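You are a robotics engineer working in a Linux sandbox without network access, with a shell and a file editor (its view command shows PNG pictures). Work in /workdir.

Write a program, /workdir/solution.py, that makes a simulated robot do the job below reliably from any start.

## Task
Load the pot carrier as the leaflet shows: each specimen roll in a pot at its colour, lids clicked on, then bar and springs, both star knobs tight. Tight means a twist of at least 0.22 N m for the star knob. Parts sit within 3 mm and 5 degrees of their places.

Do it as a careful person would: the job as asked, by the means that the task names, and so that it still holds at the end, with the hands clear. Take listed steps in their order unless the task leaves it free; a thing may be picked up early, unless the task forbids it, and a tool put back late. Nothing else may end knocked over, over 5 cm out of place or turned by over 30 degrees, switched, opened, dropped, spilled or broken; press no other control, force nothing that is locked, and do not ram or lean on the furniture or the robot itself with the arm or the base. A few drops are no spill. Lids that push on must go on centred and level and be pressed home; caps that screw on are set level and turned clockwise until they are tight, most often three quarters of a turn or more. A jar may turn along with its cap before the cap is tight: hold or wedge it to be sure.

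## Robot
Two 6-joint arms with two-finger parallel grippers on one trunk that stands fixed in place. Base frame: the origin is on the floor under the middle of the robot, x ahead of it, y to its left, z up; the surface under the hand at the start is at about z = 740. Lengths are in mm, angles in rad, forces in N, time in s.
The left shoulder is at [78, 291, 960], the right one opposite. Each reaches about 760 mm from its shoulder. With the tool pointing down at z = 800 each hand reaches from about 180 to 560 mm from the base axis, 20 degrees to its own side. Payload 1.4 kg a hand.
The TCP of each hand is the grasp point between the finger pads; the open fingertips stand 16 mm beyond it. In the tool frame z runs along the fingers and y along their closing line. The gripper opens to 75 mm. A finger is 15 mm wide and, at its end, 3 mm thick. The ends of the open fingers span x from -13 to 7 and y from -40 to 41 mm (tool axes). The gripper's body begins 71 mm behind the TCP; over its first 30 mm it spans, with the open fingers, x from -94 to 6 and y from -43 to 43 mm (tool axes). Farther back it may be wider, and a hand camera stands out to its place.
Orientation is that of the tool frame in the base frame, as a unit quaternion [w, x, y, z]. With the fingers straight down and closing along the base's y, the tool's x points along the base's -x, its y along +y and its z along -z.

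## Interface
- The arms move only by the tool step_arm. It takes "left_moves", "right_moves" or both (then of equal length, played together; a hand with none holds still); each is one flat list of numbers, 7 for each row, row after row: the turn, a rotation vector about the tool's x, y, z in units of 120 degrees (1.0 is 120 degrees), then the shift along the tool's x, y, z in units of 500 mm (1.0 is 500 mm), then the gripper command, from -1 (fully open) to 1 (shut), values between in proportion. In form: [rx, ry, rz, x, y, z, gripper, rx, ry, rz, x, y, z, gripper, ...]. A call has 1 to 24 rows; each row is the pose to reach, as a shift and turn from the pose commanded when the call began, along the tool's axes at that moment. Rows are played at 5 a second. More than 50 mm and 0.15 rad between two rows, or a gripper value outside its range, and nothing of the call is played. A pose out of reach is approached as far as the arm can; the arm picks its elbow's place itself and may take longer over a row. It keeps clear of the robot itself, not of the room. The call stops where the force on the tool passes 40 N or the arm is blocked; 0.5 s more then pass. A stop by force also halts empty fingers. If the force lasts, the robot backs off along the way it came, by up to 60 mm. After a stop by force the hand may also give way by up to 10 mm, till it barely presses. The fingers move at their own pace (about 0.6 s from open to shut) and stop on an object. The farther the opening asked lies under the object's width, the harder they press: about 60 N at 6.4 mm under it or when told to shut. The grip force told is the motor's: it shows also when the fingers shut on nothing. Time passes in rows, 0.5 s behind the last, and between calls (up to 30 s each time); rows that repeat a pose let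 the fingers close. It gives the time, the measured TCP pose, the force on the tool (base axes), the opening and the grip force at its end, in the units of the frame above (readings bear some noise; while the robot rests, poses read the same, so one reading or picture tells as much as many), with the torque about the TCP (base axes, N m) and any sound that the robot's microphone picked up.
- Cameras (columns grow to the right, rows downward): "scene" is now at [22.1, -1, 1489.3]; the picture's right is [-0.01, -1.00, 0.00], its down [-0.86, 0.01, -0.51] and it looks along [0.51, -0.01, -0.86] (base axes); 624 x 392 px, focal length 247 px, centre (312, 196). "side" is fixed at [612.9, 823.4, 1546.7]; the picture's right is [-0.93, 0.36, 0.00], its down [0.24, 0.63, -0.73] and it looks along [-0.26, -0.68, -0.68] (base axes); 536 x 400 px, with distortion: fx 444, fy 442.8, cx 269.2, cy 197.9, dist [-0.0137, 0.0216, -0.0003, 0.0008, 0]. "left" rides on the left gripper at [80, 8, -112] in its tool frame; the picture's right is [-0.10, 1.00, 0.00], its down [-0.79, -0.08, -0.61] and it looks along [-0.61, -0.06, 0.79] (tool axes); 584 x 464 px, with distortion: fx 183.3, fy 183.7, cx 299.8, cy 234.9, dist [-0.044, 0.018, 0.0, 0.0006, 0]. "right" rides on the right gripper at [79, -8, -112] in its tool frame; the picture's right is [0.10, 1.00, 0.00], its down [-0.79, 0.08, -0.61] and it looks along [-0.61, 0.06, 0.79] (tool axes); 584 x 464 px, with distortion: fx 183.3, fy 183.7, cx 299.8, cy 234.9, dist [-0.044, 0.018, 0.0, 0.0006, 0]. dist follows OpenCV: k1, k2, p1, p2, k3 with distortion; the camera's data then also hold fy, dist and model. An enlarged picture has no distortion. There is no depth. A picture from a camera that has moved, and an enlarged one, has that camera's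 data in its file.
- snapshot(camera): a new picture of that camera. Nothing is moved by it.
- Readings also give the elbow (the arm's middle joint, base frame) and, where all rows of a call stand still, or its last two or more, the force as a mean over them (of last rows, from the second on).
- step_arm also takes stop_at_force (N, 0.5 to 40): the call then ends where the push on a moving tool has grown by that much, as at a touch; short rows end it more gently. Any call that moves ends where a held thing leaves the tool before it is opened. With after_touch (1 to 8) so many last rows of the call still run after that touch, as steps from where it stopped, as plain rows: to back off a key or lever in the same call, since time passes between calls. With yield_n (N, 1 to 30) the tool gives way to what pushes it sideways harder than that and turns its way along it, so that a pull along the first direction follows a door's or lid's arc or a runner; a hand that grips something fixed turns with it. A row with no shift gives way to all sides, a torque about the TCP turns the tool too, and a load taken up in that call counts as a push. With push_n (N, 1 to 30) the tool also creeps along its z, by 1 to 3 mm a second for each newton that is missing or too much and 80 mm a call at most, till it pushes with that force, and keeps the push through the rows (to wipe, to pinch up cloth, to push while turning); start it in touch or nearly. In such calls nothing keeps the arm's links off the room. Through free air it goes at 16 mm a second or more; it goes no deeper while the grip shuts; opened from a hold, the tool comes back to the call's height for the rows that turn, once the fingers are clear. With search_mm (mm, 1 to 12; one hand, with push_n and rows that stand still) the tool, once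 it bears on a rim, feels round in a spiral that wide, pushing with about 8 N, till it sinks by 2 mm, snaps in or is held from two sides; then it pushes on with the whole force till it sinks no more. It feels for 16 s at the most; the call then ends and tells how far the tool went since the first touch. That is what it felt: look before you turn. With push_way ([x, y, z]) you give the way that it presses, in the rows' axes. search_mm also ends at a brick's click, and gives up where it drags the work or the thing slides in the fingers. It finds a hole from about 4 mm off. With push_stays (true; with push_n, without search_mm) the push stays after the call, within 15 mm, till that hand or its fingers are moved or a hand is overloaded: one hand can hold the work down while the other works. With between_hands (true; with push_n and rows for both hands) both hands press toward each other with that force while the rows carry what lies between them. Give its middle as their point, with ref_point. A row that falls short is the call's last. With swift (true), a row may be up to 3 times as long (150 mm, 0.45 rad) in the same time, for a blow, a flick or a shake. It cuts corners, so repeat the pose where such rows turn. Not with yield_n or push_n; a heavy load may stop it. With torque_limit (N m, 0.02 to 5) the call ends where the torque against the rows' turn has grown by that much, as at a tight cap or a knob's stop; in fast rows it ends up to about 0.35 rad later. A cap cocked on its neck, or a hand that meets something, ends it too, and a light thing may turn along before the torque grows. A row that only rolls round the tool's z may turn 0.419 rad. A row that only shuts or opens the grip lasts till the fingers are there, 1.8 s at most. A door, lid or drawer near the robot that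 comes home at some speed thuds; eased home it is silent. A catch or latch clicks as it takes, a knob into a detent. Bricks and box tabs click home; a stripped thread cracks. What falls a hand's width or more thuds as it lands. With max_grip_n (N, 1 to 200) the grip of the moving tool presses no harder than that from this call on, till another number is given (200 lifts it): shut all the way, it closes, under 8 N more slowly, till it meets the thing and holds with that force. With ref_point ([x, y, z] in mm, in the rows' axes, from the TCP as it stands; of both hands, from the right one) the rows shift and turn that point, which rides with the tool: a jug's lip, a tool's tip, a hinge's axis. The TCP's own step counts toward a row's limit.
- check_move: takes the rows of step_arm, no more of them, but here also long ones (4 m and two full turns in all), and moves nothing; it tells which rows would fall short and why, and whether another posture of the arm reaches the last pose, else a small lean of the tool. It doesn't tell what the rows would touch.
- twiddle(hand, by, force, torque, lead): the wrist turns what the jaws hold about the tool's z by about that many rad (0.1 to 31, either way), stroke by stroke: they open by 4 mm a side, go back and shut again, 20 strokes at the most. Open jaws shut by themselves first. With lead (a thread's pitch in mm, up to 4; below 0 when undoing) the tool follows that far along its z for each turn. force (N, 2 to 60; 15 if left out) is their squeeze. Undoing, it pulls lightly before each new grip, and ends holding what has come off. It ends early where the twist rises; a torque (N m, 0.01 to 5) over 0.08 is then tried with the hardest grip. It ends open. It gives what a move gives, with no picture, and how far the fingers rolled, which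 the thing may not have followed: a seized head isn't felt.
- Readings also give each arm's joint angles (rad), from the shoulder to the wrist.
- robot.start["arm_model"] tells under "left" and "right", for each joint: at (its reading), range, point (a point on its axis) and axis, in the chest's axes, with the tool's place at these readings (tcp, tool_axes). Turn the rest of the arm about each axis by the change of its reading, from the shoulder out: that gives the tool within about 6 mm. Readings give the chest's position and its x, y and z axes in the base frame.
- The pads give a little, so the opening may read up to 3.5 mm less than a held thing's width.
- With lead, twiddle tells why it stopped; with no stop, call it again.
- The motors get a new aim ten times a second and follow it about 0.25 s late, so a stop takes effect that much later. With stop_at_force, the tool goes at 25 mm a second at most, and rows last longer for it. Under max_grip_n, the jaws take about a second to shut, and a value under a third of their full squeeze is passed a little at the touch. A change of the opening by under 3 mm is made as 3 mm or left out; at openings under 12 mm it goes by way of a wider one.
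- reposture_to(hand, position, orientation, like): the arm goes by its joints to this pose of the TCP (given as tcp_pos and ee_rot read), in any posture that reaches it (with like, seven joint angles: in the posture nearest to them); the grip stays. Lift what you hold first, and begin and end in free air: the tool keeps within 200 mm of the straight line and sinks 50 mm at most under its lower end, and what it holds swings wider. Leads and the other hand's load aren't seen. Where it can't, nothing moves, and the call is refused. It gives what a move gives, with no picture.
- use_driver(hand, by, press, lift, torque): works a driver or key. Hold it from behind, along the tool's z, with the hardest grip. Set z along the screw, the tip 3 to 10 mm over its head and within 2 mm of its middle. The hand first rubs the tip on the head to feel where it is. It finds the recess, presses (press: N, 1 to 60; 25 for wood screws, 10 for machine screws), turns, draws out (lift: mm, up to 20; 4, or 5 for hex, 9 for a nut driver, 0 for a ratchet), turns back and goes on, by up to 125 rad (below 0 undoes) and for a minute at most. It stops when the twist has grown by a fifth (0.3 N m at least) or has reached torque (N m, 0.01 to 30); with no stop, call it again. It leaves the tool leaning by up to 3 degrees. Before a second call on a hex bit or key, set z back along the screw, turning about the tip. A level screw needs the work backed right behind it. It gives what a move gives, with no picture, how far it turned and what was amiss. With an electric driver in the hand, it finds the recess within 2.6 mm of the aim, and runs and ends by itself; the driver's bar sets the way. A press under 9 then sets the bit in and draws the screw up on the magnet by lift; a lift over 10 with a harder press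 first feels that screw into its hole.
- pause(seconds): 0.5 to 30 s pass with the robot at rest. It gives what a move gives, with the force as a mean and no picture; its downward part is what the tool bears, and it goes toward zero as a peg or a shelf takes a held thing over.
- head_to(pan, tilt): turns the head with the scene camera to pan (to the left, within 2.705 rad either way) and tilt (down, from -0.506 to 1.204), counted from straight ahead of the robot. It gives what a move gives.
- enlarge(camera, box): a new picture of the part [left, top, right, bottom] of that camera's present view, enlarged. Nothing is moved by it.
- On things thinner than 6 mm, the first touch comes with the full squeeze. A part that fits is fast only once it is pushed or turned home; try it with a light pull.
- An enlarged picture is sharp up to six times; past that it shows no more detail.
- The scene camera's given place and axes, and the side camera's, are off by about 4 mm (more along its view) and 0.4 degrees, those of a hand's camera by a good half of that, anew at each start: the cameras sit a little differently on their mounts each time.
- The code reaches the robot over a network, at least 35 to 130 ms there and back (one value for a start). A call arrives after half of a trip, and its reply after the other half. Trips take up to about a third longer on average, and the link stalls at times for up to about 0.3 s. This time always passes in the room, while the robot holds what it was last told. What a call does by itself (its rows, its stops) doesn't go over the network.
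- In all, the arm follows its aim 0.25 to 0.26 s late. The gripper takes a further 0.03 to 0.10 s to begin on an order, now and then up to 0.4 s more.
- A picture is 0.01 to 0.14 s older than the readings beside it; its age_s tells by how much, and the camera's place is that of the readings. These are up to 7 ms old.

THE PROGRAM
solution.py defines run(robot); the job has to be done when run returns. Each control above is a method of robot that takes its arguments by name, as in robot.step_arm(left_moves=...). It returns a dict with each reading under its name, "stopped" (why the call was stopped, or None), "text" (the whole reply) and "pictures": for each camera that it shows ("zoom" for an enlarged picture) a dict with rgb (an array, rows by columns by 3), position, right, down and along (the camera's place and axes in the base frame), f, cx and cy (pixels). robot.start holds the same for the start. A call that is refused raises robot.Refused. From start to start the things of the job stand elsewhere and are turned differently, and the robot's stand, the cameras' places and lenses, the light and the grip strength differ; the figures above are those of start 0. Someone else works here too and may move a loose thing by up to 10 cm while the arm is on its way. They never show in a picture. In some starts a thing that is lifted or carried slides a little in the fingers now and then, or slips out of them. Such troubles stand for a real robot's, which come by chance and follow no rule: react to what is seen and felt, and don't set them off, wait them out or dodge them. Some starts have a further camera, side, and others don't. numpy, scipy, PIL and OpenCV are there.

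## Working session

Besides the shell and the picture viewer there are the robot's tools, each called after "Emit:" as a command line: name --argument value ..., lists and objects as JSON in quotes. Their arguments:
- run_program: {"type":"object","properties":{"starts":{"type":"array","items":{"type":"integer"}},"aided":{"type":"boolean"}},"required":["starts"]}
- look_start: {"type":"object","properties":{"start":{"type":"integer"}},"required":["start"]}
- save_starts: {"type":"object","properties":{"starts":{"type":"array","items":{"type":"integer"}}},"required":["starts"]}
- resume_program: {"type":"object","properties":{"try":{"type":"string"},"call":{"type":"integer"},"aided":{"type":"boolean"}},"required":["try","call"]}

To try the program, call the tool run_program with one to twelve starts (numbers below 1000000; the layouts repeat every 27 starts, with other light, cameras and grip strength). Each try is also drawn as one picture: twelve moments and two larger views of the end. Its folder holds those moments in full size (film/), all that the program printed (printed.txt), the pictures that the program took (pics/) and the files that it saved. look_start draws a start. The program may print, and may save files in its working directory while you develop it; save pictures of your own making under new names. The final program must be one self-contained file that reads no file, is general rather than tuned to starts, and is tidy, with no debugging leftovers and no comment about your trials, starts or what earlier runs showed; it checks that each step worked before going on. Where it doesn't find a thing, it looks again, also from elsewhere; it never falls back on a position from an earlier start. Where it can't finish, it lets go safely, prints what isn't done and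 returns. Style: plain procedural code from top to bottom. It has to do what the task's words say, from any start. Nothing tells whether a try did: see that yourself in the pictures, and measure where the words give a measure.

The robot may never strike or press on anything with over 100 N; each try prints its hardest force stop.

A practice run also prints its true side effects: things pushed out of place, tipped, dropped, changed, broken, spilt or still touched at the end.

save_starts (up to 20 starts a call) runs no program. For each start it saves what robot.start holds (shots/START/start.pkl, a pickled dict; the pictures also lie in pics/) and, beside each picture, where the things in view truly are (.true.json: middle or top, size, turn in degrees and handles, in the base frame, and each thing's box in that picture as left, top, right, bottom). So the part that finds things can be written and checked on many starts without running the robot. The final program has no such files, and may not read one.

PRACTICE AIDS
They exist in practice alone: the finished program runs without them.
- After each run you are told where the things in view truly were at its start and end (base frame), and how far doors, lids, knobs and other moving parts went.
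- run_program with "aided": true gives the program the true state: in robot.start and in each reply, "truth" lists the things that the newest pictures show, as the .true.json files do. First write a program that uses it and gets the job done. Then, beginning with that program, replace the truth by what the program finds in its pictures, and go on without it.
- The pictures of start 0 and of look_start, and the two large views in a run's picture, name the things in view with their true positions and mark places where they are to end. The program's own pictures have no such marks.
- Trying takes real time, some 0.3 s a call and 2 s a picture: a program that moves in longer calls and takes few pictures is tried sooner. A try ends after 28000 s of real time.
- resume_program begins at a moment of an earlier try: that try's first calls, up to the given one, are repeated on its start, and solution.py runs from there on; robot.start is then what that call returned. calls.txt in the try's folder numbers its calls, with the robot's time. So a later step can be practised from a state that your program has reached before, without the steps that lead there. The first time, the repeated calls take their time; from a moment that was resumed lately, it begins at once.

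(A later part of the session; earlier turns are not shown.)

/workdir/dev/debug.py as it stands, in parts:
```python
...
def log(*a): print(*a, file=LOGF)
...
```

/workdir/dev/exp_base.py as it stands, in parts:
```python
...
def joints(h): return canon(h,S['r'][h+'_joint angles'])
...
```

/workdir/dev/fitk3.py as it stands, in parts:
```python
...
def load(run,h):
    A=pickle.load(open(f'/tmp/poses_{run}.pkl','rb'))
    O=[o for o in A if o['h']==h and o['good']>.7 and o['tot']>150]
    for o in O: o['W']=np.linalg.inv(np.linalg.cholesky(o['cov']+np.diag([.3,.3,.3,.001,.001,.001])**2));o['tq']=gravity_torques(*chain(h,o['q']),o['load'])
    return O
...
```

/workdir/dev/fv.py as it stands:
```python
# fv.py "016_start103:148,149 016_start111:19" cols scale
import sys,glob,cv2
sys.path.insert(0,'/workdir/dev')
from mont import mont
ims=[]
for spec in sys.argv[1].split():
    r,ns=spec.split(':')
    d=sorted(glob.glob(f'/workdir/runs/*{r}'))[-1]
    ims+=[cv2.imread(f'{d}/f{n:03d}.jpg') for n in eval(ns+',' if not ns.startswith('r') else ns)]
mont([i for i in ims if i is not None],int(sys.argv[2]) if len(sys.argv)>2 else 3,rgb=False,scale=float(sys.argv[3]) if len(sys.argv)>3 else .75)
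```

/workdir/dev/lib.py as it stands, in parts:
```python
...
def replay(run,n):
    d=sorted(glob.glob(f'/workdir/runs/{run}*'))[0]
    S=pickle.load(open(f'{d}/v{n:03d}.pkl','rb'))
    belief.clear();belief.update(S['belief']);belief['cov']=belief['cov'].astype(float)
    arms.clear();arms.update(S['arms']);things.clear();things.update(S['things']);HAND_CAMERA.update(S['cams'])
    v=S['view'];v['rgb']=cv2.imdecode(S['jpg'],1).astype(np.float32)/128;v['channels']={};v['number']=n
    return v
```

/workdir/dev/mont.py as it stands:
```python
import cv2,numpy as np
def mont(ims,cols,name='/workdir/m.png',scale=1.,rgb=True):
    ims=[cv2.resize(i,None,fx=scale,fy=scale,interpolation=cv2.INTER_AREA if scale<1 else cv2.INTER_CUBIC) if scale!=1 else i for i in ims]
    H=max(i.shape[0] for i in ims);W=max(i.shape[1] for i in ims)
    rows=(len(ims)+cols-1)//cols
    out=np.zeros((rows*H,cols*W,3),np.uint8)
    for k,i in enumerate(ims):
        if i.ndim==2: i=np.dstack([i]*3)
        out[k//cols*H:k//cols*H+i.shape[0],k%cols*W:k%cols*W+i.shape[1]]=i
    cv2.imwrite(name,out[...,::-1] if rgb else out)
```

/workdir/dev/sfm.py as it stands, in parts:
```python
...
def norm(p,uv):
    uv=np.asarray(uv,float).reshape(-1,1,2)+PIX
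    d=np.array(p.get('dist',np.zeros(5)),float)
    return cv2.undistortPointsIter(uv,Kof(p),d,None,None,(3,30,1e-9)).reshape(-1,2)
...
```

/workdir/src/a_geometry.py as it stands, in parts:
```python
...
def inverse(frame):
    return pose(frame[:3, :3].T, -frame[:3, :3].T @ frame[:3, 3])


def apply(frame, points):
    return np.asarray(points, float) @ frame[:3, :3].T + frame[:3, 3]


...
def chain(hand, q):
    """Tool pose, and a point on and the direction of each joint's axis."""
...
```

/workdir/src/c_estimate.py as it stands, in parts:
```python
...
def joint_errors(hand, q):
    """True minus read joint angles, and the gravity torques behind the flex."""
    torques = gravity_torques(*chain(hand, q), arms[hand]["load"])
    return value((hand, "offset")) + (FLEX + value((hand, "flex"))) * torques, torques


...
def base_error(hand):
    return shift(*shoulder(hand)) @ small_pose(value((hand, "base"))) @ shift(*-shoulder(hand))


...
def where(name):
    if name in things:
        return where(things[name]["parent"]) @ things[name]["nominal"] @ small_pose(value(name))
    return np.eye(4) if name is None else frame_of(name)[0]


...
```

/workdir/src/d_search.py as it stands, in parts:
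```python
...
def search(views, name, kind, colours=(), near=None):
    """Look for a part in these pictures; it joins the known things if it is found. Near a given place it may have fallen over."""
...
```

```bash
cd /workdir && ls runs/026_start59/pics | sed -n '566,570p'; for n in 284 285 313 314; do f=$(ls runs/026_start59/pics/*.json | sed -n "$((n+0))p"); echo $f $(python3 -c "import json;d=json.load(open('$f'));print({k:d[k] for k in d if k in('age_s','position','time_s')})"); done; awk '$1>=880 && $1<=905 {print $1,$2,$4,"aim",$7,$8,$9,"read",$13,$14,$15,"goal",$19,$20,$21,$(NF-1),$NF}' runs/026_start59/joints.txt; python3 dev/fv.py "026_start59:287,289,316,318 026_start57:330,331" 3 0.7
```

```text
1923_zoom.png
195_right.json
195_right.png
196_zoom.json
196_zoom.png
runs/026_start59/pics/195_right.json {'position': [521.6, -185.7, 903.3], 'age_s': 0.049}
runs/026_start59/pics/196_zoom.json {'position': [521.6, -185.7, 903.2], 'age_s': 0.047}
runs/026_start59/pics/285_zoom.json {'position': [325.4, 338.8, 792.2], 'age_s': 0.043}
runs/026_start59/pics/295_right.json {'position': [318.7, 65.7, 908.2], 'age_s': 0.045}
881 1298.4 6 aim 43.877 20.13 -75.604 read 43.16 19.551 -75.414 goal 43.057 20.224 -76.245 pick run
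882 1299.9 5 aim 40.3 18.664 -73.417 read 41.049 19.067 -73.157 goal 40.908 19.444 -72.963 follow pick
883 1305.6 24 aim 56.179 -48.139 -28.515 read 55.765 -45.628 -28.674 goal 64.753 -62.319 -20.938 follow bring_over
884 1307.2 5 aim 64.021 -63.278 -21.74 read 63.013 -61.344 -21.95 goal 64.753 -62.319 -20.938 follow bring_over
891 1309.9 6 aim 63.217 -58.235 -25.377 read 62.655 -56.692 -25.182 goal 63.462 -57.275 -24.632 follow settle
892 1310.9 2 aim 63.443 -58.679 -25.005 read 62.881 -57.098 -24.883 goal 63.462 -57.276 -24.633 follow settle
893 1311.9 2 aim 63.605 -58.729 -24.935 read 64.28 -58.386 -24.263 goal 63.462 -57.276 -24.634 follow settle
894 1313.1 2 aim 63.036 -58.139 -25.243 read 63.228 -56.388 -25.273 goal 63.462 -57.276 -24.634 follow settle
895 1314.0 2 aim 63.23 -58.667 -24.861 read 62.908 -55.884 -25.446 goal 63.462 -57.276 -24.634 follow settle
896 1315.0 2 aim 63.596 -59.057 -24.634 read 63.364 -57.839 -24.122 goal 63.462 -57.277 -24.634 follow settle
897 1316.0 2 aim 63.623 -58.62 -24.998 read 63.53 -56.921 -24.915 goal 63.462 -57.277 -24.635 follow settle
904 1318.2 3 aim 64.041 -60.555 -24.224 read 64.446 -59.495 -23.535 goal 63.904 -58.829 -24.119 follow settle
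905 1319.2 2 aim 63.617 -60.05 -24.551 read 64.206 -58.86 -23.873 goal 63.92 -58.791 -24.07 follow settle
```

View /workdir/m.png

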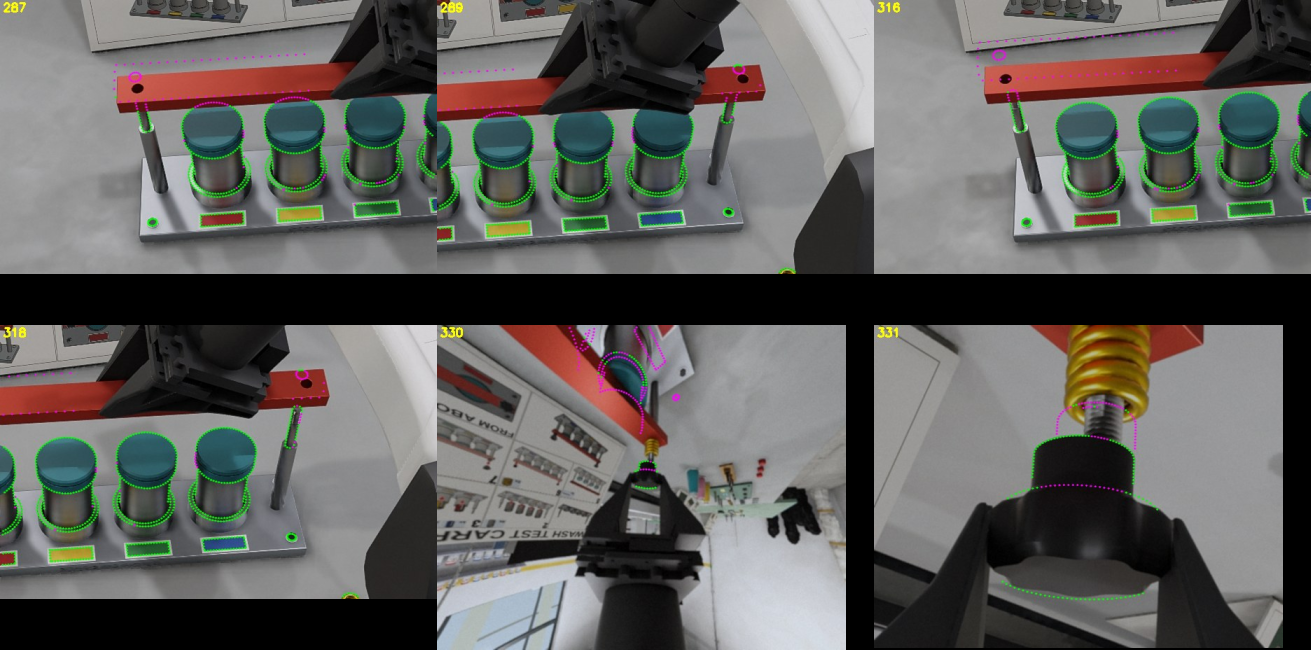

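```bash
cd /workdir && grep -n -B7 -A1 "cannot be set down" runs/026_start113/log.txt | grep -v settle | cut -c1-200 | head -22; grep -n -B32 -A32 "MISHAP the lid 1 is not in its place" runs/026_start113/log.txt | grep -v settle | cut -c1-250
```

```text
197-   head 154 {}
198-   look 156 {'green roll': (1.0, 0.86)}
200-   look 158 {'green roll': (1.0, 0.86)}
202-   call 410 t 696.4 right 6 {'max_grip_n': 15} F [1.1, 0.4, 0.1] M [0.0, 0.03, -0.01] w 30.1 12.2 None []
203-   yaw -108 inf
204:MISHAP the green roll cannot be set down as it is held 698.0 {'call': 253, 'pic': 158}
205-   low way [95, 76]
--
229-   head 185 {}
230-   look 187 {'green roll': (1.0, 0.89)}
232-   look 189 {'green roll': (1.0, 0.86)}
234-   call 486 t 824.0 right 6 {'max_grip_n': 15} F [0.0, 0.7, -0.3] M [-0.01, 0.01, -0.03] w 30.1 12.1 None []
235-   yaw -108 inf
236:MISHAP the green roll cannot be set down as it is held 825.7 {'call': 298, 'pic': 189}
237-   low way [93, 78]
388-   yaw 24 0.37
389-   low way [33, 33, 30, 30, 29, 37, 45, 50, 50, 35, 29, 29, 33, 40, 40, 40, 40, 29, 38, 61, 85, 111, 120, 121, 122]
390-   look 295 {'lid 1': (0.72, 0.51), 'lid 3': (0.67, 0.59)}
391-   in hand 0.5 True [ 0.04  0.01 -1.96] [-0.01  3.41  0.  ]
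393-   look 297 {'lid 1': (0.72, 0.68), 'lid 3': (0.55, 0.44)}
394-   in hand 0.5 True [ 0.    0.01 -2.33] [-0.02  3.78  0.  ]
396-   peck 0 7.0 [1.43 0.41 4.45]
397-   down [1.22 0.73 3.74]
399-   look 299 {'lid 1': (0.72, 0.62), 'lid 3': (0.56, 0.44)}
400-   in hand 0.5 True [-0.02  0.02 -2.12] [-0.04  3.77  0.  ]
402-   peck 1 7.0 [1.25 1.15 4.03]
403-   down [0.97 0.93 3.52]
405-   peck 2 7.0 [2.74 0.21 3.94]
406-   down [2.1  0.16 2.87]
407-   push 3 [-0.3, 0.6, 2.7] [0.99 0.1  2.05]
408-   push 6 [0.8, 0.4, 4.7] [0.62 0.23 0.65]
409-   push 9 [-0.8, -1.4, 7.4] [ 0.62  2.13 -0.35]
410-   push 12 [-0.6, -2.1, 8.8] [ 0.52  4.13 -4.35]
411-   push 15 [-0.8, -2.4, 9.6] [ 1.33  6.63 -5.45]
412-   push 18 [-1.6, -2.9, 10.4] [ 3.23  9.22 -7.35]
413-   push 21 [-1.8, -3.5, 13.0] [ 3.54 10.92 -8.15]
414-   push 24 [-1.7, -3.8, 13.1] [ 4.84 14.52 -8.65]
415-   call 821 t 1346.0 right 2 {} F [0.8, -0.3, -0.5] M [-0.01, -0.08, -0.01] w 52.5 26.2 stopped in row 2 (right hand): the arm was blocked; the commanded pose is now the measured one []
416-   look 301 {'lid 1': (0.82, 0.06), 'pot 3': (0.39, 0.59)}
417-   way 34.8 [[557.0, -101.0, 841.0], [557.0, -101.0, 877.0], [277.0, -237.0, 1019.0], [-54.0, -495.0, 1019.0], [-54.0, -495.0, 1019.0]]
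418-   head 303 {'lid 1': (1.0, 0.0)}
419-placed lid 1 False [0. 0. 0.] [0. 0. 0.] 1370.5
420:MISHAP the lid 1 is not in its place 1370.5 {'call': 529, 'pic': 303}
421-  found lid 1 (array([707.22,   0.12, 748.  ]), 0) [597.19 -92.35 837.  ]
422-fetch lid 4 [ 663.64 -218.96  748.  ] 0 inf None None False
423-   drag plan 4.33 (array([ 21.22, -66.71,   0.  ]), 'behind', 19, 'tilt', np.float64(45.0), array([ -1.,  64., -19., -81.,  28., -59.]))
424-   way 0.68 [[-53.0, -496.0, 1046.0], [-53.0, -496.0, 1046.0], [640.0, -204.0, 1016.0], [639.0, -204.0, 853.0]]
425-   call 842 t 1391.6 right 19 {} F [4.2, 0.1, 1.8] M [-0.12, 0.04, 0.03] w 0.0 0.1 stopped in row 3 (right hand): the force on the tool passed its limit at 40 N (the readings are from after the stop); the commanded pose is now the measured one []
426-MISHAP the right arm has met something 1391.6 {'call': 532, 'pic': 310}
427-   way 0.5 [[620.0, -210.0, 935.0], [581.0, -216.0, 1007.0], [-54.0, -495.0, 1019.0], [-54.0, -495.0, 1019.0]]
428-fetch lid 4 [ 663.6  -218.85  748.  ] 0 inf None None False
429-   drag plan 5.2 (array([ 21.23, -66.7 ,   0.  ]), 'behind', 36, 'tilt', np.float64(55.0), array([ -3.,  72., -29., -78.,  45., -46.]))
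430-   way 0.5 [[-53.0, -498.0, 1019.0], [-53.0, -498.0, 1019.0], [636.0, -192.0, 996.0], [634.0, -191.0, 852.0]]
431-   look 319 {'lid 4': (0.64, 0.8)}
432-   head 321 {}
433-   look 323 {'carrier': (0.66, 0.48), 'lid 4': (0.37, 0.78)}
435-   dragged [ 19.95 -65.04  -0.08] tip [-13.33  33.    12.99]
436-   look 325 {'carrier': (0.65, 0.31), 'lid 4': (0.64, 0.97), 'pot 2': (0.34, 0.54)}
437-   lid off by [ 1.04 -0.47]
438-fetch lid 4 [ 683.19 -281.25  748.  ] 0 0.97 right [12. 35.] False
439-   way 19.3 [[649.0, -257.0, 786.0], [581.0, -262.0, 982.0], [574.0, -286.0, 982.0], [643.0, -285.0, 856.0]]
440-   look 327 {'lid 4': (1.0, 0.97)}
441-   head 329 {}
442-   look 331 {'lid 4': (1.0, 0.96)}
443-   side 1.01
445-   look 335 {'lid 4': (1.0, 0.71)}
447-   call 890 t 1468.7 right 6 {'max_grip_n': 30} F [0.7, 0.5, -1.3] M [-0.02, 0.01, -0.01] w 53.0 26.5 None []
448-   yaw 12 0.3
449-   low way [33, 33, 33, 33, 37, 45, 45, 45, 33, 33, 46, 68, 92, 117, 124, 126, 126]
450-   look 337 {'lid 4': (0.74, 0.88)}
451-   in hand 0.5 True [ 0.14 -0.03  0.12] [-0.03 -0.34  0.  ]
```

```bash
cd /workdir && sed -n '372,388p' runs/026_start113/log.txt | grep -v settle | cut -c1-200; grep -n "fetch green" runs/026_start113/log.txt | cut -c1-200; python3 dev/fv.py "026_start113:293,295,297,299,301,303" 3 0.7; awk '$1>=838 && $1<=843 {print $1,$2,$4,"aim",$6,$7,$8,$9,$10,$11,"read",$12,$13,$14,$15,$16,$17,$(NF-1),$NF}' runs/026_start113/joints.txt
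```

```text
   way 0.46 [[558.0, -36.0, 870.0], [558.0, -36.0, 924.0], [720.0, -182.0, 922.0], [739.0, -178.0, 857.0]]
   look 274 {'lid 1': (1.0, 0.93), 'lid 3': (0.52, 0.15), 'lid 4': (0.43, 0.06), 'pot 2': (0.62, 0.23), 'pot 3': (0.44, 0.19)}
   head 276 {'lid 1': (1.0, 0.29)}
MISHAP something seems to have moved: lid 1 1238.7 {'call': 475, 'pic': 276}
   way 0.5 [[740.0, -178.0, 861.0], [702.0, -185.0, 1006.0], [-54.0, -495.0, 1019.0], [-54.0, -495.0, 1019.0]]
fetch lid 1 [ 746.84 -206.65  748.  ] 0 6.47 right [12. 50.] False
   drag plan 5.47 None
   way 0.51 [[-55.0, -495.0, 1019.0], [-55.0, -495.0, 1023.0], [670.0, -220.0, 1016.0], [698.0, -216.0, 854.0]]
   look 285 {'lid 1': (1.0, 0.97)}
   head 287 {}
   look 289 {'carrier': (1.0, 0.58), 'lid 1': (0.73, 0.94)}
   side 1.08
   look 293 {'lid 1': (0.6, 0.52)}
   call 777 t 1286.6 right 6 {'max_grip_n': 30} F [-0.1, -0.1, 0.2] M [-0.04, 0.01, 0.03] w 53.0 26.3 None []
   yaw 24 0.37
194:fetch green roll [542.08 169.82 771.5 ] 0 5.05 right [ 0. 45.] False
211:fetch green roll [544.37 171.11 771.5 ] 0 4.25 left [24. 15.] (array([420.67, 155.65, 740.  ]), array([ 0., -0.,  1.]))
225:fetch green roll [420.3  155.94 771.5 ] 0 2.1 right [ 0. 35.] False
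243:fetch green roll [420.54 158.07 771.5 ] 0 3.6 right [ 0. 35.] False
840 1385.1 24 aim -61.487 25.766 -27.199 -22.105 11.511 -29.329 read -59.601 28.57 -34.767 -16.524 8.13 -29.609 glide come_over
841 1390.5 24 aim -2.055 54.027 -57.833 -37.477 27.102 -58.267 read -1.78 60.869 -61.853 -29.758 26.289 -57.693 glide come_over
842 1391.6 19 aim -1.13 53.658 -19.441 -75.779 27.303 -58.732 read -1.077 62.2 -60.967 -28.087 26.167 -58.224 glide come_over
843 1397.3 24 aim -28.091 38.653 -41.043 -18.962 20.31 -44.758 read -28.059 38.926 -40.566 -19.14 20.609 -44.593 glide park
```

View /workdir/m.png

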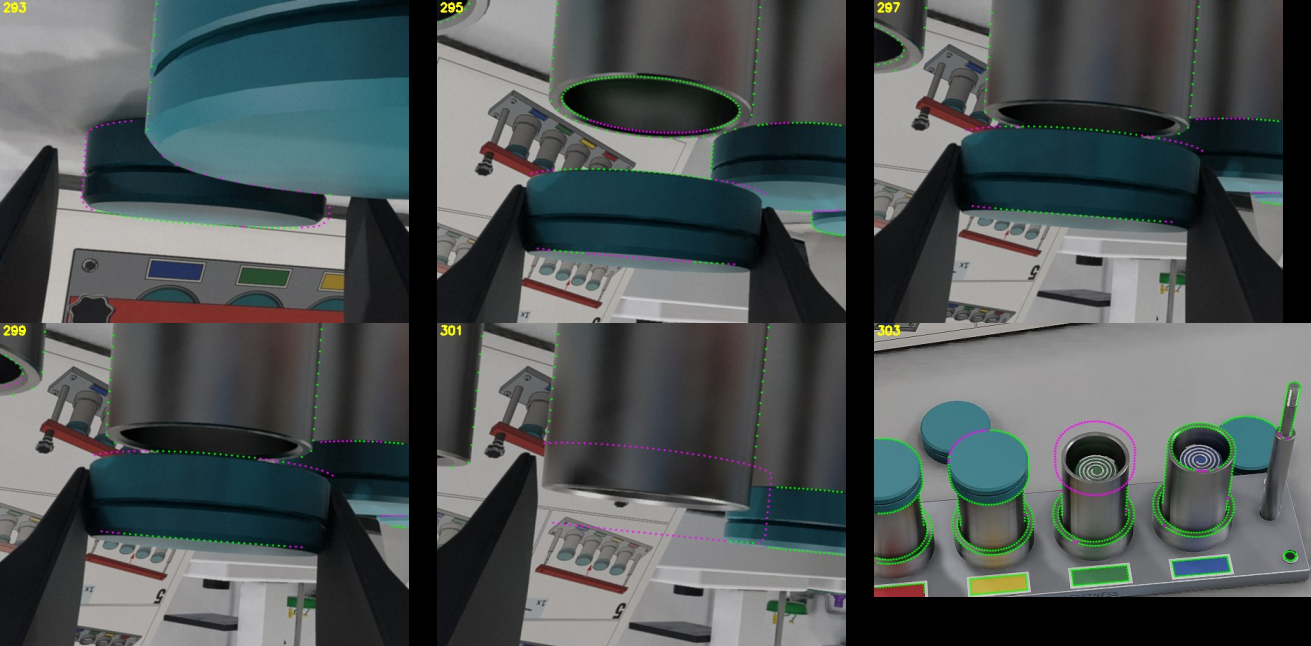

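```bash
cd /workdir && for s in 61 77 131; do echo "== $s"; grep -B4 -A2 "MISHAP" runs/026_start$s/log.txt | grep -v -E "settle|^--|inspect" | cut -c1-260; done; grep -E "fetch pot|found pot" runs/026_start72/log.txt | cut -c1-170
```

```text
== 61
placed lid 4 clicked 771.7
checkpoint load_lid36 771.7 cpu 77 rss 380
fetch lid 2 [776.99 142.08 748.  ] 0 inf None None False
   drag plan inf None
MISHAP the lid 2 is out of reach 771.7 {'call': 309, 'pic': 200}
   way 0.45 [[436.0, 397.0, 872.0], [436.0, 397.0, 890.0], [-54.0, 495.0, 1019.0], [-54.0, 495.0, 1019.0]]
fetch lid 2 [776.84 142.07 748.  ] 0 inf None None False
   look 209 {'lid 2': (1.0, 0.95)}
   head 211 {}
   look 213 {'lid 2': (0.7, 0.7)}
   call 536 t 826.4 left 3 {} F [-2.0, -0.3, 2.0] M [0.0, 0.0, 0.01] w 0.3 0.0 stopped in row 3 (left hand): the arm was blocked (hand on something outside); the commanded pose is now the measured one []
MISHAP the left arm has met something 826.4 {'call': 323, 'pic': 213}
   way 3.71 [[777.0, 134.0, 755.0], [770.0, 137.0, 911.0], [281.0, 252.0, 1019.0], [-54.0, 495.0, 1019.0], [-54.0, 495.0, 1019.0]]
   call 538 t 838.0 left 24 {} F [0.6, -0.2, -0.9] M [0.02, 0.01, -0.01] w 0.4 0.1 None ['left hand out of reach, approached as far as the arm can: row 24 (row 24: joint 4 at its end (1 is at the shoulder); short by 7.0 mm and 0.017 rad)']
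MISHAP the left arm was stopped on its way 838.0 {'call': 325, 'pic': 213}
   way 0.51 [[288.0, 250.0, 1020.0], [288.0, 250.0, 1020.0], [-54.0, 495.0, 1019.0], [-54.0, 495.0, 1019.0]]
fetch lid 2 [781.73 144.23 748.  ] 0 inf None None False
   way 0.46 [[435.0, 417.0, 891.0], [435.0, 417.0, 922.0], [568.0, 70.0, 920.0], [567.0, 70.0, 848.0]]
   look 268 {'spring 1': (1.0, 1.0)}
   head 270 {}
   look 272 {'spring 1': (1.0, 0.0)}
MISHAP the spring 1 is not where it was 1030.2 {'call': 413, 'pic': 272}
   way 0.46 [[564.0, 68.0, 791.0], [566.0, 68.0, 915.0], [-54.0, 495.0, 1019.0], [-54.0, 495.0, 1019.0]]
  found spring 1 (array([512.51, 133.54, 750.  ]), 0) [584.52  64.14 750.  ]
== 77
   dragged [-28.81 -39.84  28.8 ] tip [12.3  35.41  8.7 ]
   call 567 t 864.5 left 2 {} F [-3.4, 0.5, 1.1] M [0.05, -0.1, 0.02] w 0.3 0.0 None ['the left wrist leant on something, up to 5 N', 'hardest press of base, trunk or arm so far: 42 N']
   call 568 t 866.3 left 6 {} F [-0.2, 0.1, -2.2] M [-0.04, -0.02, -0.03] w 0.3 0.1 None ['the left wrist leant on something, up to 13 N', 'hardest press of base, trunk or arm so far: 42 N']
   look 224 {'lid 1': (1.0, 0.0)}
MISHAP the lid 1 is not where it was 866.3 {'call': 346, 'pic': 224}
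   way 1.19 [[722.0, 337.0, 786.0], [726.0, 337.0, 997.0], [286.0, 298.0, 1019.0], [-54.0, 495.0, 1019.0], [-54.0, 495.0, 1019.0]]
   call 571 t 873.0 left 24 {} F [-2.4, -0.7, -1.1] M [0.01, -0.06, 0.04] w 0.3 0.1 None ['hardest press of base, trunk or arm so far: 42 N']
   call 572 t 877.3 left 24 {} F [-1.4, -0.4, -0.4] M [0.0, 0.0, -0.02] w 0.3 0.0 None ['left hand out of reach, approached as far as the arm can: row 18 (row 18: joint 4 at its end (1 is at the shoulder); short by 6.0 mm and 0.017 rad)', 'hardest press of bas
MISHAP the left arm was stopped on its way 877.3 {'call': 348, 'pic': 224}
   way 0.51 [[296.0, 304.0, 1026.0], [296.0, 304.0, 1026.0], [-54.0, 495.0, 1019.0], [-54.0, 495.0, 1019.0]]
   call 573 t 882.9 left 24 {} F [0.5, 0.3, -0.6] M [0.01, 0.03, 0.02] w 0.3 0.1 None ['hardest press of base, trunk or arm so far: 42 N']
== 131
  found pot 4 (array([179.81, 651.55, 780.  ]), 0) None
fetch pot 3 [190.25 537.34 780.  ] 0 0.21 left [ 0. 15.] False
   way 0.44 [[92.0, 561.0, 919.0], [92.0, 561.0, 919.0], [184.0, 529.0, 875.0], [184.0, 529.0, 875.0]]
   look 42 {'pot 3': (1.0, 0.0)}
MISHAP the pot 3 is not where it was 119.6 {'call': 21, 'pic': 42}
   way 0.44 [[183.0, 531.0, 874.0], [183.0, 531.0, 874.0], [-54.0, 495.0, 1019.0], [-54.0, 495.0, 1019.0]]
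  found pot 3 (array([226.94, 452.39, 780.  ]), 0) [190.25 537.34 780.  ]
   look 205 {'lid 2': (0.68, 0.75)}
   dragged [-76.08  -8.59 -14.84] tip [ 5.13  1.2  17.05]
   look 207 {'lid 2': (0.72, 0.0)}
MISHAP the lid 2 is not where it was 762.1 {'call': 289, 'pic': 207}
   way 0.93 [[659.0, 188.0, 769.0], [662.0, 188.0, 910.0], [281.0, 252.0, 1019.0], [-54.0, 495.0, 1019.0], [-54.0, 495.0, 1019.0]]
  found lid 2 (array([738.78, 188.43, 748.  ]), 0) [669.45 181.54 748.  ]
   way 0.51 [[-52.0, 494.0, 1018.0], [-52.0, 494.0, 1018.0], [697.0, 199.0, 1002.0], [733.0, 193.0, 839.0]]
   look 216 {'lid 2': (1.0, 0.95)}
   head 218 {}
   look 220 {'lid 2': (0.71, 0.1)}
MISHAP the lid 2 is not where it was 809.9 {'call': 297, 'pic': 220}
   way 0.51 [[731.0, 192.0, 767.0], [696.0, 199.0, 999.0], [-54.0, 495.0, 1019.0], [-54.0, 495.0, 1019.0]]
  found lid 2 (array([738.77, 188.42, 748.  ]), 0) [739.31 189.25 748.  ]
fetch lid 1 [758.56 352.51 748.  ] 0 inf None None False
   drag plan 32.87 (array([-71.57, -69.84,   0.  ]), 'behind', 17, 'tilt', np.float64(55.0), array([  9.,  89., -66., -71., -27., -66.]))
   way 1.51 [[449.0, 366.0, 865.0], [451.0, 366.0, 1005.0], [715.0, 366.0, 999.0], [751.0, 370.0, 840.0]]
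   look 257 {'lid 1': (1.0, 0.0)}
MISHAP the lid 1 is not where it was 980.3 {'call': 358, 'pic': 257}
   way 1.5 [[753.0, 370.0, 849.0], [717.0, 366.0, 994.0], [-54.0, 495.0, 1019.0], [-54.0, 495.0, 1019.0]]
  found lid 1 (array([758.55, 352.52, 748.  ]), 0) [758.57 352.51 748.  ]
   way 0.44 [[548.0, 378.0, 911.0], [548.0, 378.0, 911.0], [750.0, 358.0, 860.0], [750.0, 358.0, 839.0]]
   look 270 {'lid 1': (1.0, 0.91)}
   head 272 {}
   look 274 {'lid 1': (1.0, 0.17)}
MISHAP the lid 1 is not where it was 1036.9 {'call': 368, 'pic': 274}
   way 0.77 [[754.0, 363.0, 786.0], [718.0, 359.0, 999.0], [-54.0, 495.0, 1019.0], [-54.0, 495.0, 1019.0]]
  found lid 1 (array([758.51, 352.74, 748.  ]), 0) [757.99 352.39 748.  ]
   look 295 {'lid 1': (1.0, 0.82)}
   head 297 {}
   look 299 {'lid 1': (1.0, 0.39)}
   side 0.95
MISHAP the lid 1 lies the other way up 1138.3 {'call': 394, 'pic': 301}
   way 0.81 [[636.0, 351.0, 767.0], [641.0, 351.0, 1002.0], [-54.0, 495.0, 1019.0], [-54.0, 495.0, 1019.0]]
fetch lid 1 [678.47 326.83 748.  ] 0 2.4 left [-36.  40.] False
fetch pot 1 [537.9  302.55 780.  ] 0 2.98 left [0. 5.] (array([420.77,  21.23, 740.  ]), array([0., 0., 1.]))
fetch pot 1 [420.95  20.6  780.  ] 0 0.97 right [ 0. 35.] False
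  found pot 1 (array([386.21, -56.22, 780.  ]), 0) [421.99  21.58 780.  ]
fetch pot 2 [538.2  139.07 780.  ] 0 2.69 right [ 0. 40.] False
fetch pot 4 [656.29 189.14 780.  ] 0 3.43 left [ 0. 35.] (array([420.85,  21.11, 740.  ]), array([0., 0., 1.]))
fetch pot 4 [421.68  19.87 780.  ] 0 0.84 right [ 0. 30.] False
fetch pot 1 [386.34 -56.2  780.  ] 0 2.61 left [ 0. 45.] False
fetch pot 3 [813.81 235.38 780.  ] 0 8.17 left [ 0. 70.] (array([420.94, -38.84, 740.  ]), array([0., 0., 1.]))
fetch pot 3 [423.05 -41.29 780.  ] 0 2.31 right [ 0. 40.] False
```

```bash
cd /workdir && grep -n -E "fetch lid|drag plan|dragged|lid off|leant|side " runs/026_start77/log.txt | cut -c1-250 | head -24; echo; grep -n -E "drag plan|dragged|lid off" runs/026_start{57,59,61,72,73,115,131,127,84}/log.txt | sed 's/runs.026_start//; s/.log.txt//; s/array//g; s/np.float64//' | cut -c1-150; grep -h "hardest press" runs/0{19,26}*/log.txt | sed 's/.*hardest press/hardest press/' | cut -c1-60 | sort | uniq -c
```

```text
212:fetch lid 4 [567.53 189.5  748.  ] 0 0.88 left [-36.  15.] False
217:   side 1.0
240:fetch lid 3 [707.41  91.77 748.  ] 0 5.01 left [ 0. 50.] False
241:   drag plan 2.78 (array([-21.3 ,  33.86,   0.  ]), 'behind', 36, 'tilt', np.float64(45.0), array([ -20.,   80.,  -49.,  -74.,  -10., -100.]))
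247:   dragged [-21.77  30.32  -0.1 ] tip [ 17.04 -29.03  12.54]
249:   lid off by [-0.51  1.84]
250:fetch lid 3 [685.85 122.57 748.  ] 0 2.59 left [ 0. 40.] False
255:   side 1.0
285:fetch lid 2 [744.21 188.35 748.  ] 0 7.09 left [12. 50.] False
286:   drag plan 3.61 (array([-68.78, -13.03,   0.  ]), 'behind', 6, 'tilt', np.float64(45.0), array([ -10.,   76.,  -41.,  -78.,  -10., -100.]))
292:   dragged [-67.27 -11.06   0.09] tip [ 4.25 -0.63 16.96]
294:   lid off by [-0.81 -0.96]
295:fetch lid 2 [679.16 176.87 748.  ] 0 2.04 left [12. 40.] False
300:   side 0.99
331:fetch lid 1 [761.06 351.64 748.  ] 0 inf None None False
332:   drag plan 8.13 (array([ -73.95, -153.07,    0.  ]), 'behind', 39, 'tilt', np.float64(55.0), array([  7.,  85., -58., -80.,  12.,  54.]))
338:   call 565 t 861.8 left 24 {} F [9.0, 3.0, -3.1] M [0.09, -0.27, 0.07] w 0.3 0.0 None ['the left wrist leant on something, up to 28 N']
339:   call 566 t 863.5 left 12 {} F [-1.6, 0.0, 1.2] M [0.0, -0.06, 0.04] w 0.3 0.1 stopped in row 6 (left hand): the arm was blocked (hand on something outside); the commanded pose is now the measured one ['the left wrist leant on something, up to 
340:   dragged [-28.81 -39.84  28.8 ] tip [12.3  35.41  8.7 ]
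341:   call 567 t 864.5 left 2 {} F [-3.4, 0.5, 1.1] M [0.05, -0.1, 0.02] w 0.3 0.0 None ['the left wrist leant on something, up to 5 N', 'hardest press of base, trunk or arm so far: 42 N']
342:   call 568 t 866.3 left 6 {} F [-0.2, 0.1, -2.2] M [-0.04, -0.02, -0.03] w 0.3 0.1 None ['the left wrist leant on something, up to 13 N', 'hardest press of base, trunk or arm so far: 42 N']
353:fetch lid 1 [726.89 283.96 748.  ] 0 5.24 left [-24.  50.] False
354:   drag plan 4.24 None
363:   side 1.0

57:320:   drag plan 3.19 (([-126.72,  -29.04,    0.  ]), 'behind', 5, 'tilt', (65.0), ([  -7.,   87.,  -46., -104.,   14.,   96.]))
57:326:   dragged [-126.63  -27.3     0.08] tip [ 4.25  0.63 16.85]
57:328:   lid off by [-5.15 -0.52]
59:308:   drag plan 4.41 (([ -47.85, -120.87,    0.  ]), 'behind', 38, 'tilt', (60.0), ([  4.,  85., -58., -73.,  43.,  77.]))
59:315:   drag plan 5.55 None
59:384:   drag plan 4.57 (([ 21.92, -66.48,   0.  ]), 'behind', 5, 'tilt', (45.0), ([ -2.,  64., -20., -81.,  27., -59.]))
59:390:   dragged [ 18.7  -63.14  -0.76] tip [-0.03  4.78 16.93]
59:392:   lid off by [1.16 1.3 ]
61:238:   drag plan 0.91 (([-39.51,   6.25,   0.  ]), 'behind', 36, 'tilt', (55.0), ([ -9.,  76., -33., -97.,  12.,  99.]))
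61:244:   dragged [-38.24   5.64  -0.43] tip [33.95 -6.02 14.59]
61:246:   lid off by [-1.53  0.15]
61:310:   drag plan inf None
61:314:   drag plan 7.59 (([-109.73,   69.7 ,    0.  ]), 'behind', 5, 'tilt', (55.0), ([-13.,  93., -68., -78.,  12.,  99.]))
61:326:   drag plan 9.73 (([-110.03,   69.23,    0.  ]), 'behind', 5, 'tilt', (60.0), ([-12.,  90., -58., -91.,  13.,  98.]))
61:332:   dragged [-105.73   66.42    0.86] tip [ 4.99 -2.13 17.66]
61:334:   lid off by [-2.5   3.39]
72:391:   drag plan 2.01 (([-97.25, -23.3 ,   0.  ]), 'behind', 36, 'tilt', (65.0), ([  -6.,   90.,  -54., -100.,   14.,   97.]))
72:397:   dragged [-94.38 -21.48   0.85] tip [33.24  7.97 14.24]
72:399:   lid off by [-3.37 -1.3 ]
73:280:   drag plan 0.65 (([-69.81,   5.12,   0.  ]), 'behind', 36, 'tilt', (65.0), ([  -9.,   80.,  -31., -113.,    4.,  -88.]))
73:286:   dragged [-68.58   6.89   1.32] tip [34.25 -2.88 14.04]
73:288:   lid off by [-0.97 -0.16]
73:319:   drag plan 1.94 (([ 12.51, -37.99,   0.  ]), 'behind', 36, 'tilt', (50.0), ([ -3.,  63., -13., -80.,  41., -42.]))
73:325:   dragged [ 10.07 -34.86   0.59] tip [-11.5   33.41  14.02]
73:327:   lid off by [ 1.2  -0.24]
115:254:   drag plan 0.91 (([-39.5 ,   6.32,   0.  ]), 'behind', 36, 'tilt', (55.0), ([ -9.,  76., -32., -97.,  12.,  99.]))
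115:260:   dragged [-39.52   6.26  -0.14] tip [35.43 -5.9  14.15]
115:262:   lid off by [-0.9  -0.05]
115:345:   drag plan 7.13 (([-109.61,   69.9 ,    0.  ]), 'behind', 5, 'tilt', (55.0), ([-12.,  91., -64., -80.,  12.,  99.]))
115:351:   dragged [-111.05   68.16    0.21] tip [ 4.09 -2.62 16.38]
115:353:   lid off by [ 8.7 -2.8]
131:246:   drag plan 2.59 (([-21.31,  33.85,   0.  ]), 'behind', 36, 'tilt', (45.0), ([ -20.,   80.,  -48.,  -75.,  -10., -100.]))
131:252:   dragged [-20.6   30.87   0.84] tip [ 17.83 -28.05  12.02]
131:254:   lid off by [-2.3   1.92]
131:286:   drag plan 3.49 (([-68.76, -13.1 ,   0.  ]), 'behind', 6, 'tilt', (45.0), ([ -10.,   76.,  -40.,  -79.,  -10., -100.]))
131:292:   dragged [-76.08  -8.59 -14.84] tip [ 5.13  1.2  17.05]
131:298:   drag plan 3.58 (([-39.47,   6.49,   0.  ]), 'behind', 6, 'tilt', (45.0), ([-13.,  78., -44., -78.,   3., -87.]))
131:311:   drag plan 3.82 (([-39.47,   6.49,   0.  ]), 'behind', 36, 'tilt', (55.0), ([-13.,  83., -49., -84.,  27., 111.]))
131:317:   dragged [-39.72   7.57   0.06] tip [33.44 -6.48 13.88]
131:319:   lid off by [-2.98  1.48]
131:355:   drag plan 32.87 (([-71.57, -69.84,   0.  ]), 'behind', 17, 'tilt', (55.0), ([  9.,  89., -66., -71., -27., -66.]))
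131:366:   drag plan 32.34 (([ -56.34, -117.16,    0.  ]), 'behind', 4, 'tilt', (45.0), ([  9.,  83., -55., -72.,  -3.,  87.]))
131:379:   drag plan 28.77 (([-63.78, -28.84,   0.  ]), 'behind', 36, 'tilt', (55.0), ([   9.,   90.,  -62.,  -76.,  -27., -111.]))
131:385:   dragged [-64.79 -26.78   1.17] tip [31.42 14.66 -3.18]
131:387:   lid off by [12.32 -2.55]
131:389:   drag plan 0.66 None
127:271:   drag plan 0.65 (([-69.8 ,   5.34,   0.  ]), 'behind', 36, 'tilt', (65.0), ([  -8.,   79.,  -31., -113.,    4.,  -88.]))
127:277:   dragged [-67.78   8.03   0.23] tip [34.35 -0.56 13.38]
127:279:   lid off by [-2.16  0.37]
84:325:   drag plan 3.16 (([-126.75,  -28.9 ,    0.  ]), 'behind', 5, 'tilt', (65.0), ([  -7.,   86.,  -45., -105.,   14.,   96.]))
84:331:   dragged [-128.63  -27.79   -0.23] tip [ 4.17 -0.07 16.73]
84:333:   lid off by [-6.04 -1.56]
    622 hardest press of base, trunk or arm so far: 42 N']
```

```bash
cd /workdir/dev && cat > t9.py <<'EOF'
from lib import *
v=replay('026_start77',222)
post=apply(where('carrier'),[165,0,144])
J=[l.split() for l in open('/workdir/runs/026_start77/joints.txt')]
for l in J:
    if 562<=int(l[0])<=568:
        q=np.radians([float(x) for x in l[11:17]]);q=q+joint_errors('left',q)[0]
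        T,P,A=chain('left',q);P=apply(base_error('left'),P);T=base_error('left')@T
        print(l[0],np.degrees(q).round(),'tip',apply(T,[0,0,16]).round(),'j5-post',(P[4]-post).round(),'j4-post',(P[3]-post).round(),'post in tool',apply(inverse(T),post).round(),'elbow',(P[2]-post).round())
EOF
python3 t9.py; ls ../runs/026_start77/film | head -30
```

```text
562 [  7.  84. -57. -81.  12.  53.] tip [779. 389. 768.] j5-post [66. 98. 13.] j4-post [ 6. 91. 56.] post in tool [  50.   -1. -240.] elbow [-238.   62.  110.]
563 [  7.  84. -57. -81.  13.  53.] tip [780. 391. 767.] j5-post [66. 99. 10.] j4-post [ 6. 92. 53.] post in tool [  49.   -3. -242.] elbow [-238.   63.  108.]
564 [  7.  86. -58. -79.  13.  53.] tip [773. 390. 749.] j5-post [65. 99. -1.] j4-post [ 7. 92. 44.] post in tool [  43.   -9. -246.] elbow [-238.   63.  100.]
565 [  -0.   70.  -23. -101.   24.   60.] tip [740. 334. 764.] j5-post [23. 26.  0.] j4-post [-38.  26.  42.] post in tool [ -23.    3. -194.] elbow [-253.   28.  174.]
566 [   0.   69.  -21. -106.   29.   62.] tip [744. 352. 780.] j5-post [22. 29.  3.] j4-post [-42.  29.  41.] post in tool [ -23.    5. -195.] elbow [-254.   29.  177.]
567 [   0.   69.  -21. -106.   28.   62.] tip [743. 351. 777.] j5-post [22. 30.  3.] j4-post [-42.  29.  41.] post in tool [ -21.    4. -195.] elbow [-254.   29.  177.]
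568 [  -0.   66.  -21. -101.   27.   62.] tip [739. 343. 792.] j5-post [21. 25. 24.] j4-post [-41.  26.  64.] post in tool [ -11.   18. -182.] elbow [-260.   27.  190.]
00_0s.png
01_120s.png
02_221s.png
03_439s.png
04_643s.png
05_843s.png
06_993s.png
07_1080s.png
08_1275s.png
09_1541s.png
10_1776s.png
11_1988s.png
```

```bash
cd /workdir && python3 dev/fv.py "026_start77:220 026_start131:297 026_start57:279 026_start72:96" 2 1.0 2>&1 | tail -1; grep -n "head" runs/026_start77/log.txt | sed -n '12,16p' | cut -c1-80
```

```text
209:   head 154 {}
215:   head 158 {}
244:   head 172 {}
253:   head 180 {}
289:   head 196 {}
```

View /workdir/m.png

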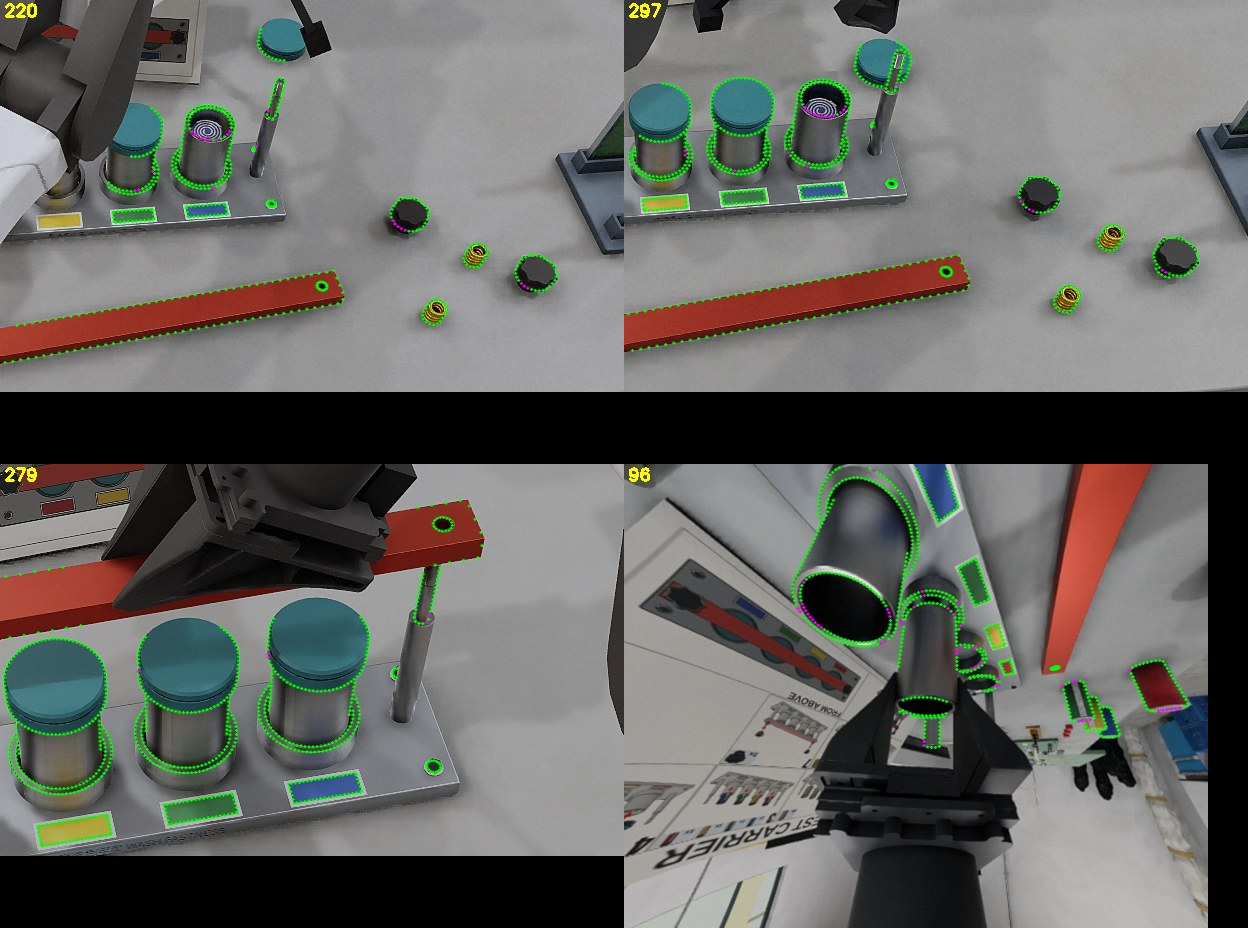

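```bash
cd /workdir && cat > dev/lidstat.py <<'EOF'
import re,glob,sys,numpy as np
num=lambda s:[float(x) for x in re.findall(r'-?\d+\.?\d*(?:e-?\d+)?',s)]
rows=[]
for f in sorted(sum((glob.glob(f'/workdir/runs/{r}_start*/log.txt') for r in sys.argv[1:]),[])):
    L=open(f).read().split('\n');cur=None
    for l in L:
        if l.startswith('fetch lid'):
            m=re.search(r'(left|right) \[([^\]]*)\]',l);cur=dict(lean=num(m.group(2))[1] if m else -1,downs=[],pushes=[],inh=None,sup=None)
        elif cur is not None:
            if l.startswith('   down'): cur['downs'].append(num(l)[-1])
            elif l.startswith('   in hand'): cur['inh']=num(l)[1:]
            elif l.startswith('   push'): cur['pushes'].append(num(l))
            elif l.startswith('placed lid') and cur['pushes']:
                p=np.array(cur['pushes']);rows.append((f.split('/')[-2],cur['lean'],len(cur['downs']),cur['downs'][-1],cur['inh'][2],cur['inh'][4],p[-1,0],np.linalg.norm(p[:,4:6]-p[0,4:6],axis=1).max(),'clicked' in l));cur=None
for lo,hi in ((0,22),(22,32),(32,37),(37,42),(42,90)):
    B=np.array([r[1:] for r in rows if lo<=r[1]<hi],float)
    if len(B): print(lo,hi,len(B),'tries',B[:,1].mean().round(2),'down',np.percentile(B[:,2],[0,50,95,100]).round(1),'dz',np.percentile(B[:,3],[0,50,100]).round(1),'tilt',np.percentile(B[:,4],[0,50,100]).round(1),'push',np.percentile(B[:,5],[0,50,100]),'side',np.percentile(B[:,6],[50,95,100]).round(1),'clicked',B[:,7].sum())
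for r in rows:
    if not r[-1]: print(r)
EOF
python3 dev/lidstat.py 026 019
```

```text
0 22 14 tries 1.0 down [-2.3 -1.4 -0.9 -0.7] dz [-0.6  0.   1.8] tilt [-0.5 -0.2  0.4] push [15.  16.5 21. ] side [1.3 2.7 3.2] clicked 14.0
22 32 18 tries 1.0 down [-1.8 -1.3 -0.5 -0.2] dz [-0.5  0.1  1.5] tilt [-0.9 -0.5  2.5] push [12. 18. 24.] side [1.7 2.5 2.9] clicked 18.0
32 37 29 tries 1.0 down [-2.5 -1.3 -0.2  3.5] dz [-1.3  0.   2. ] tilt [-1.3 -0.8 -0.3] push [12. 18. 24.] side [1.3 2.7 3. ] clicked 29.0
37 42 19 tries 1.0 down [-2.3 -0.8  0.2  0.4] dz [-1.3  0.2  1.2] tilt [-2.4 -0.8  1.8] push [12. 21. 27.] side [1.7 4.1 5.1] clicked 19.0
42 90 5 tries 1.4 down [-1.2 -0.8  2.2  2.9] dz [-2.1 -0.2  0.5] tilt [-0.8 -0.6  3.8] push [21. 24. 24.] side [ 4.  13.6 14.9] clicked 4.0
('026_start113', 50.0, 3, 2.87, -2.12, 3.77, np.float64(24.0), np.float64(14.92510971483962), False)
```

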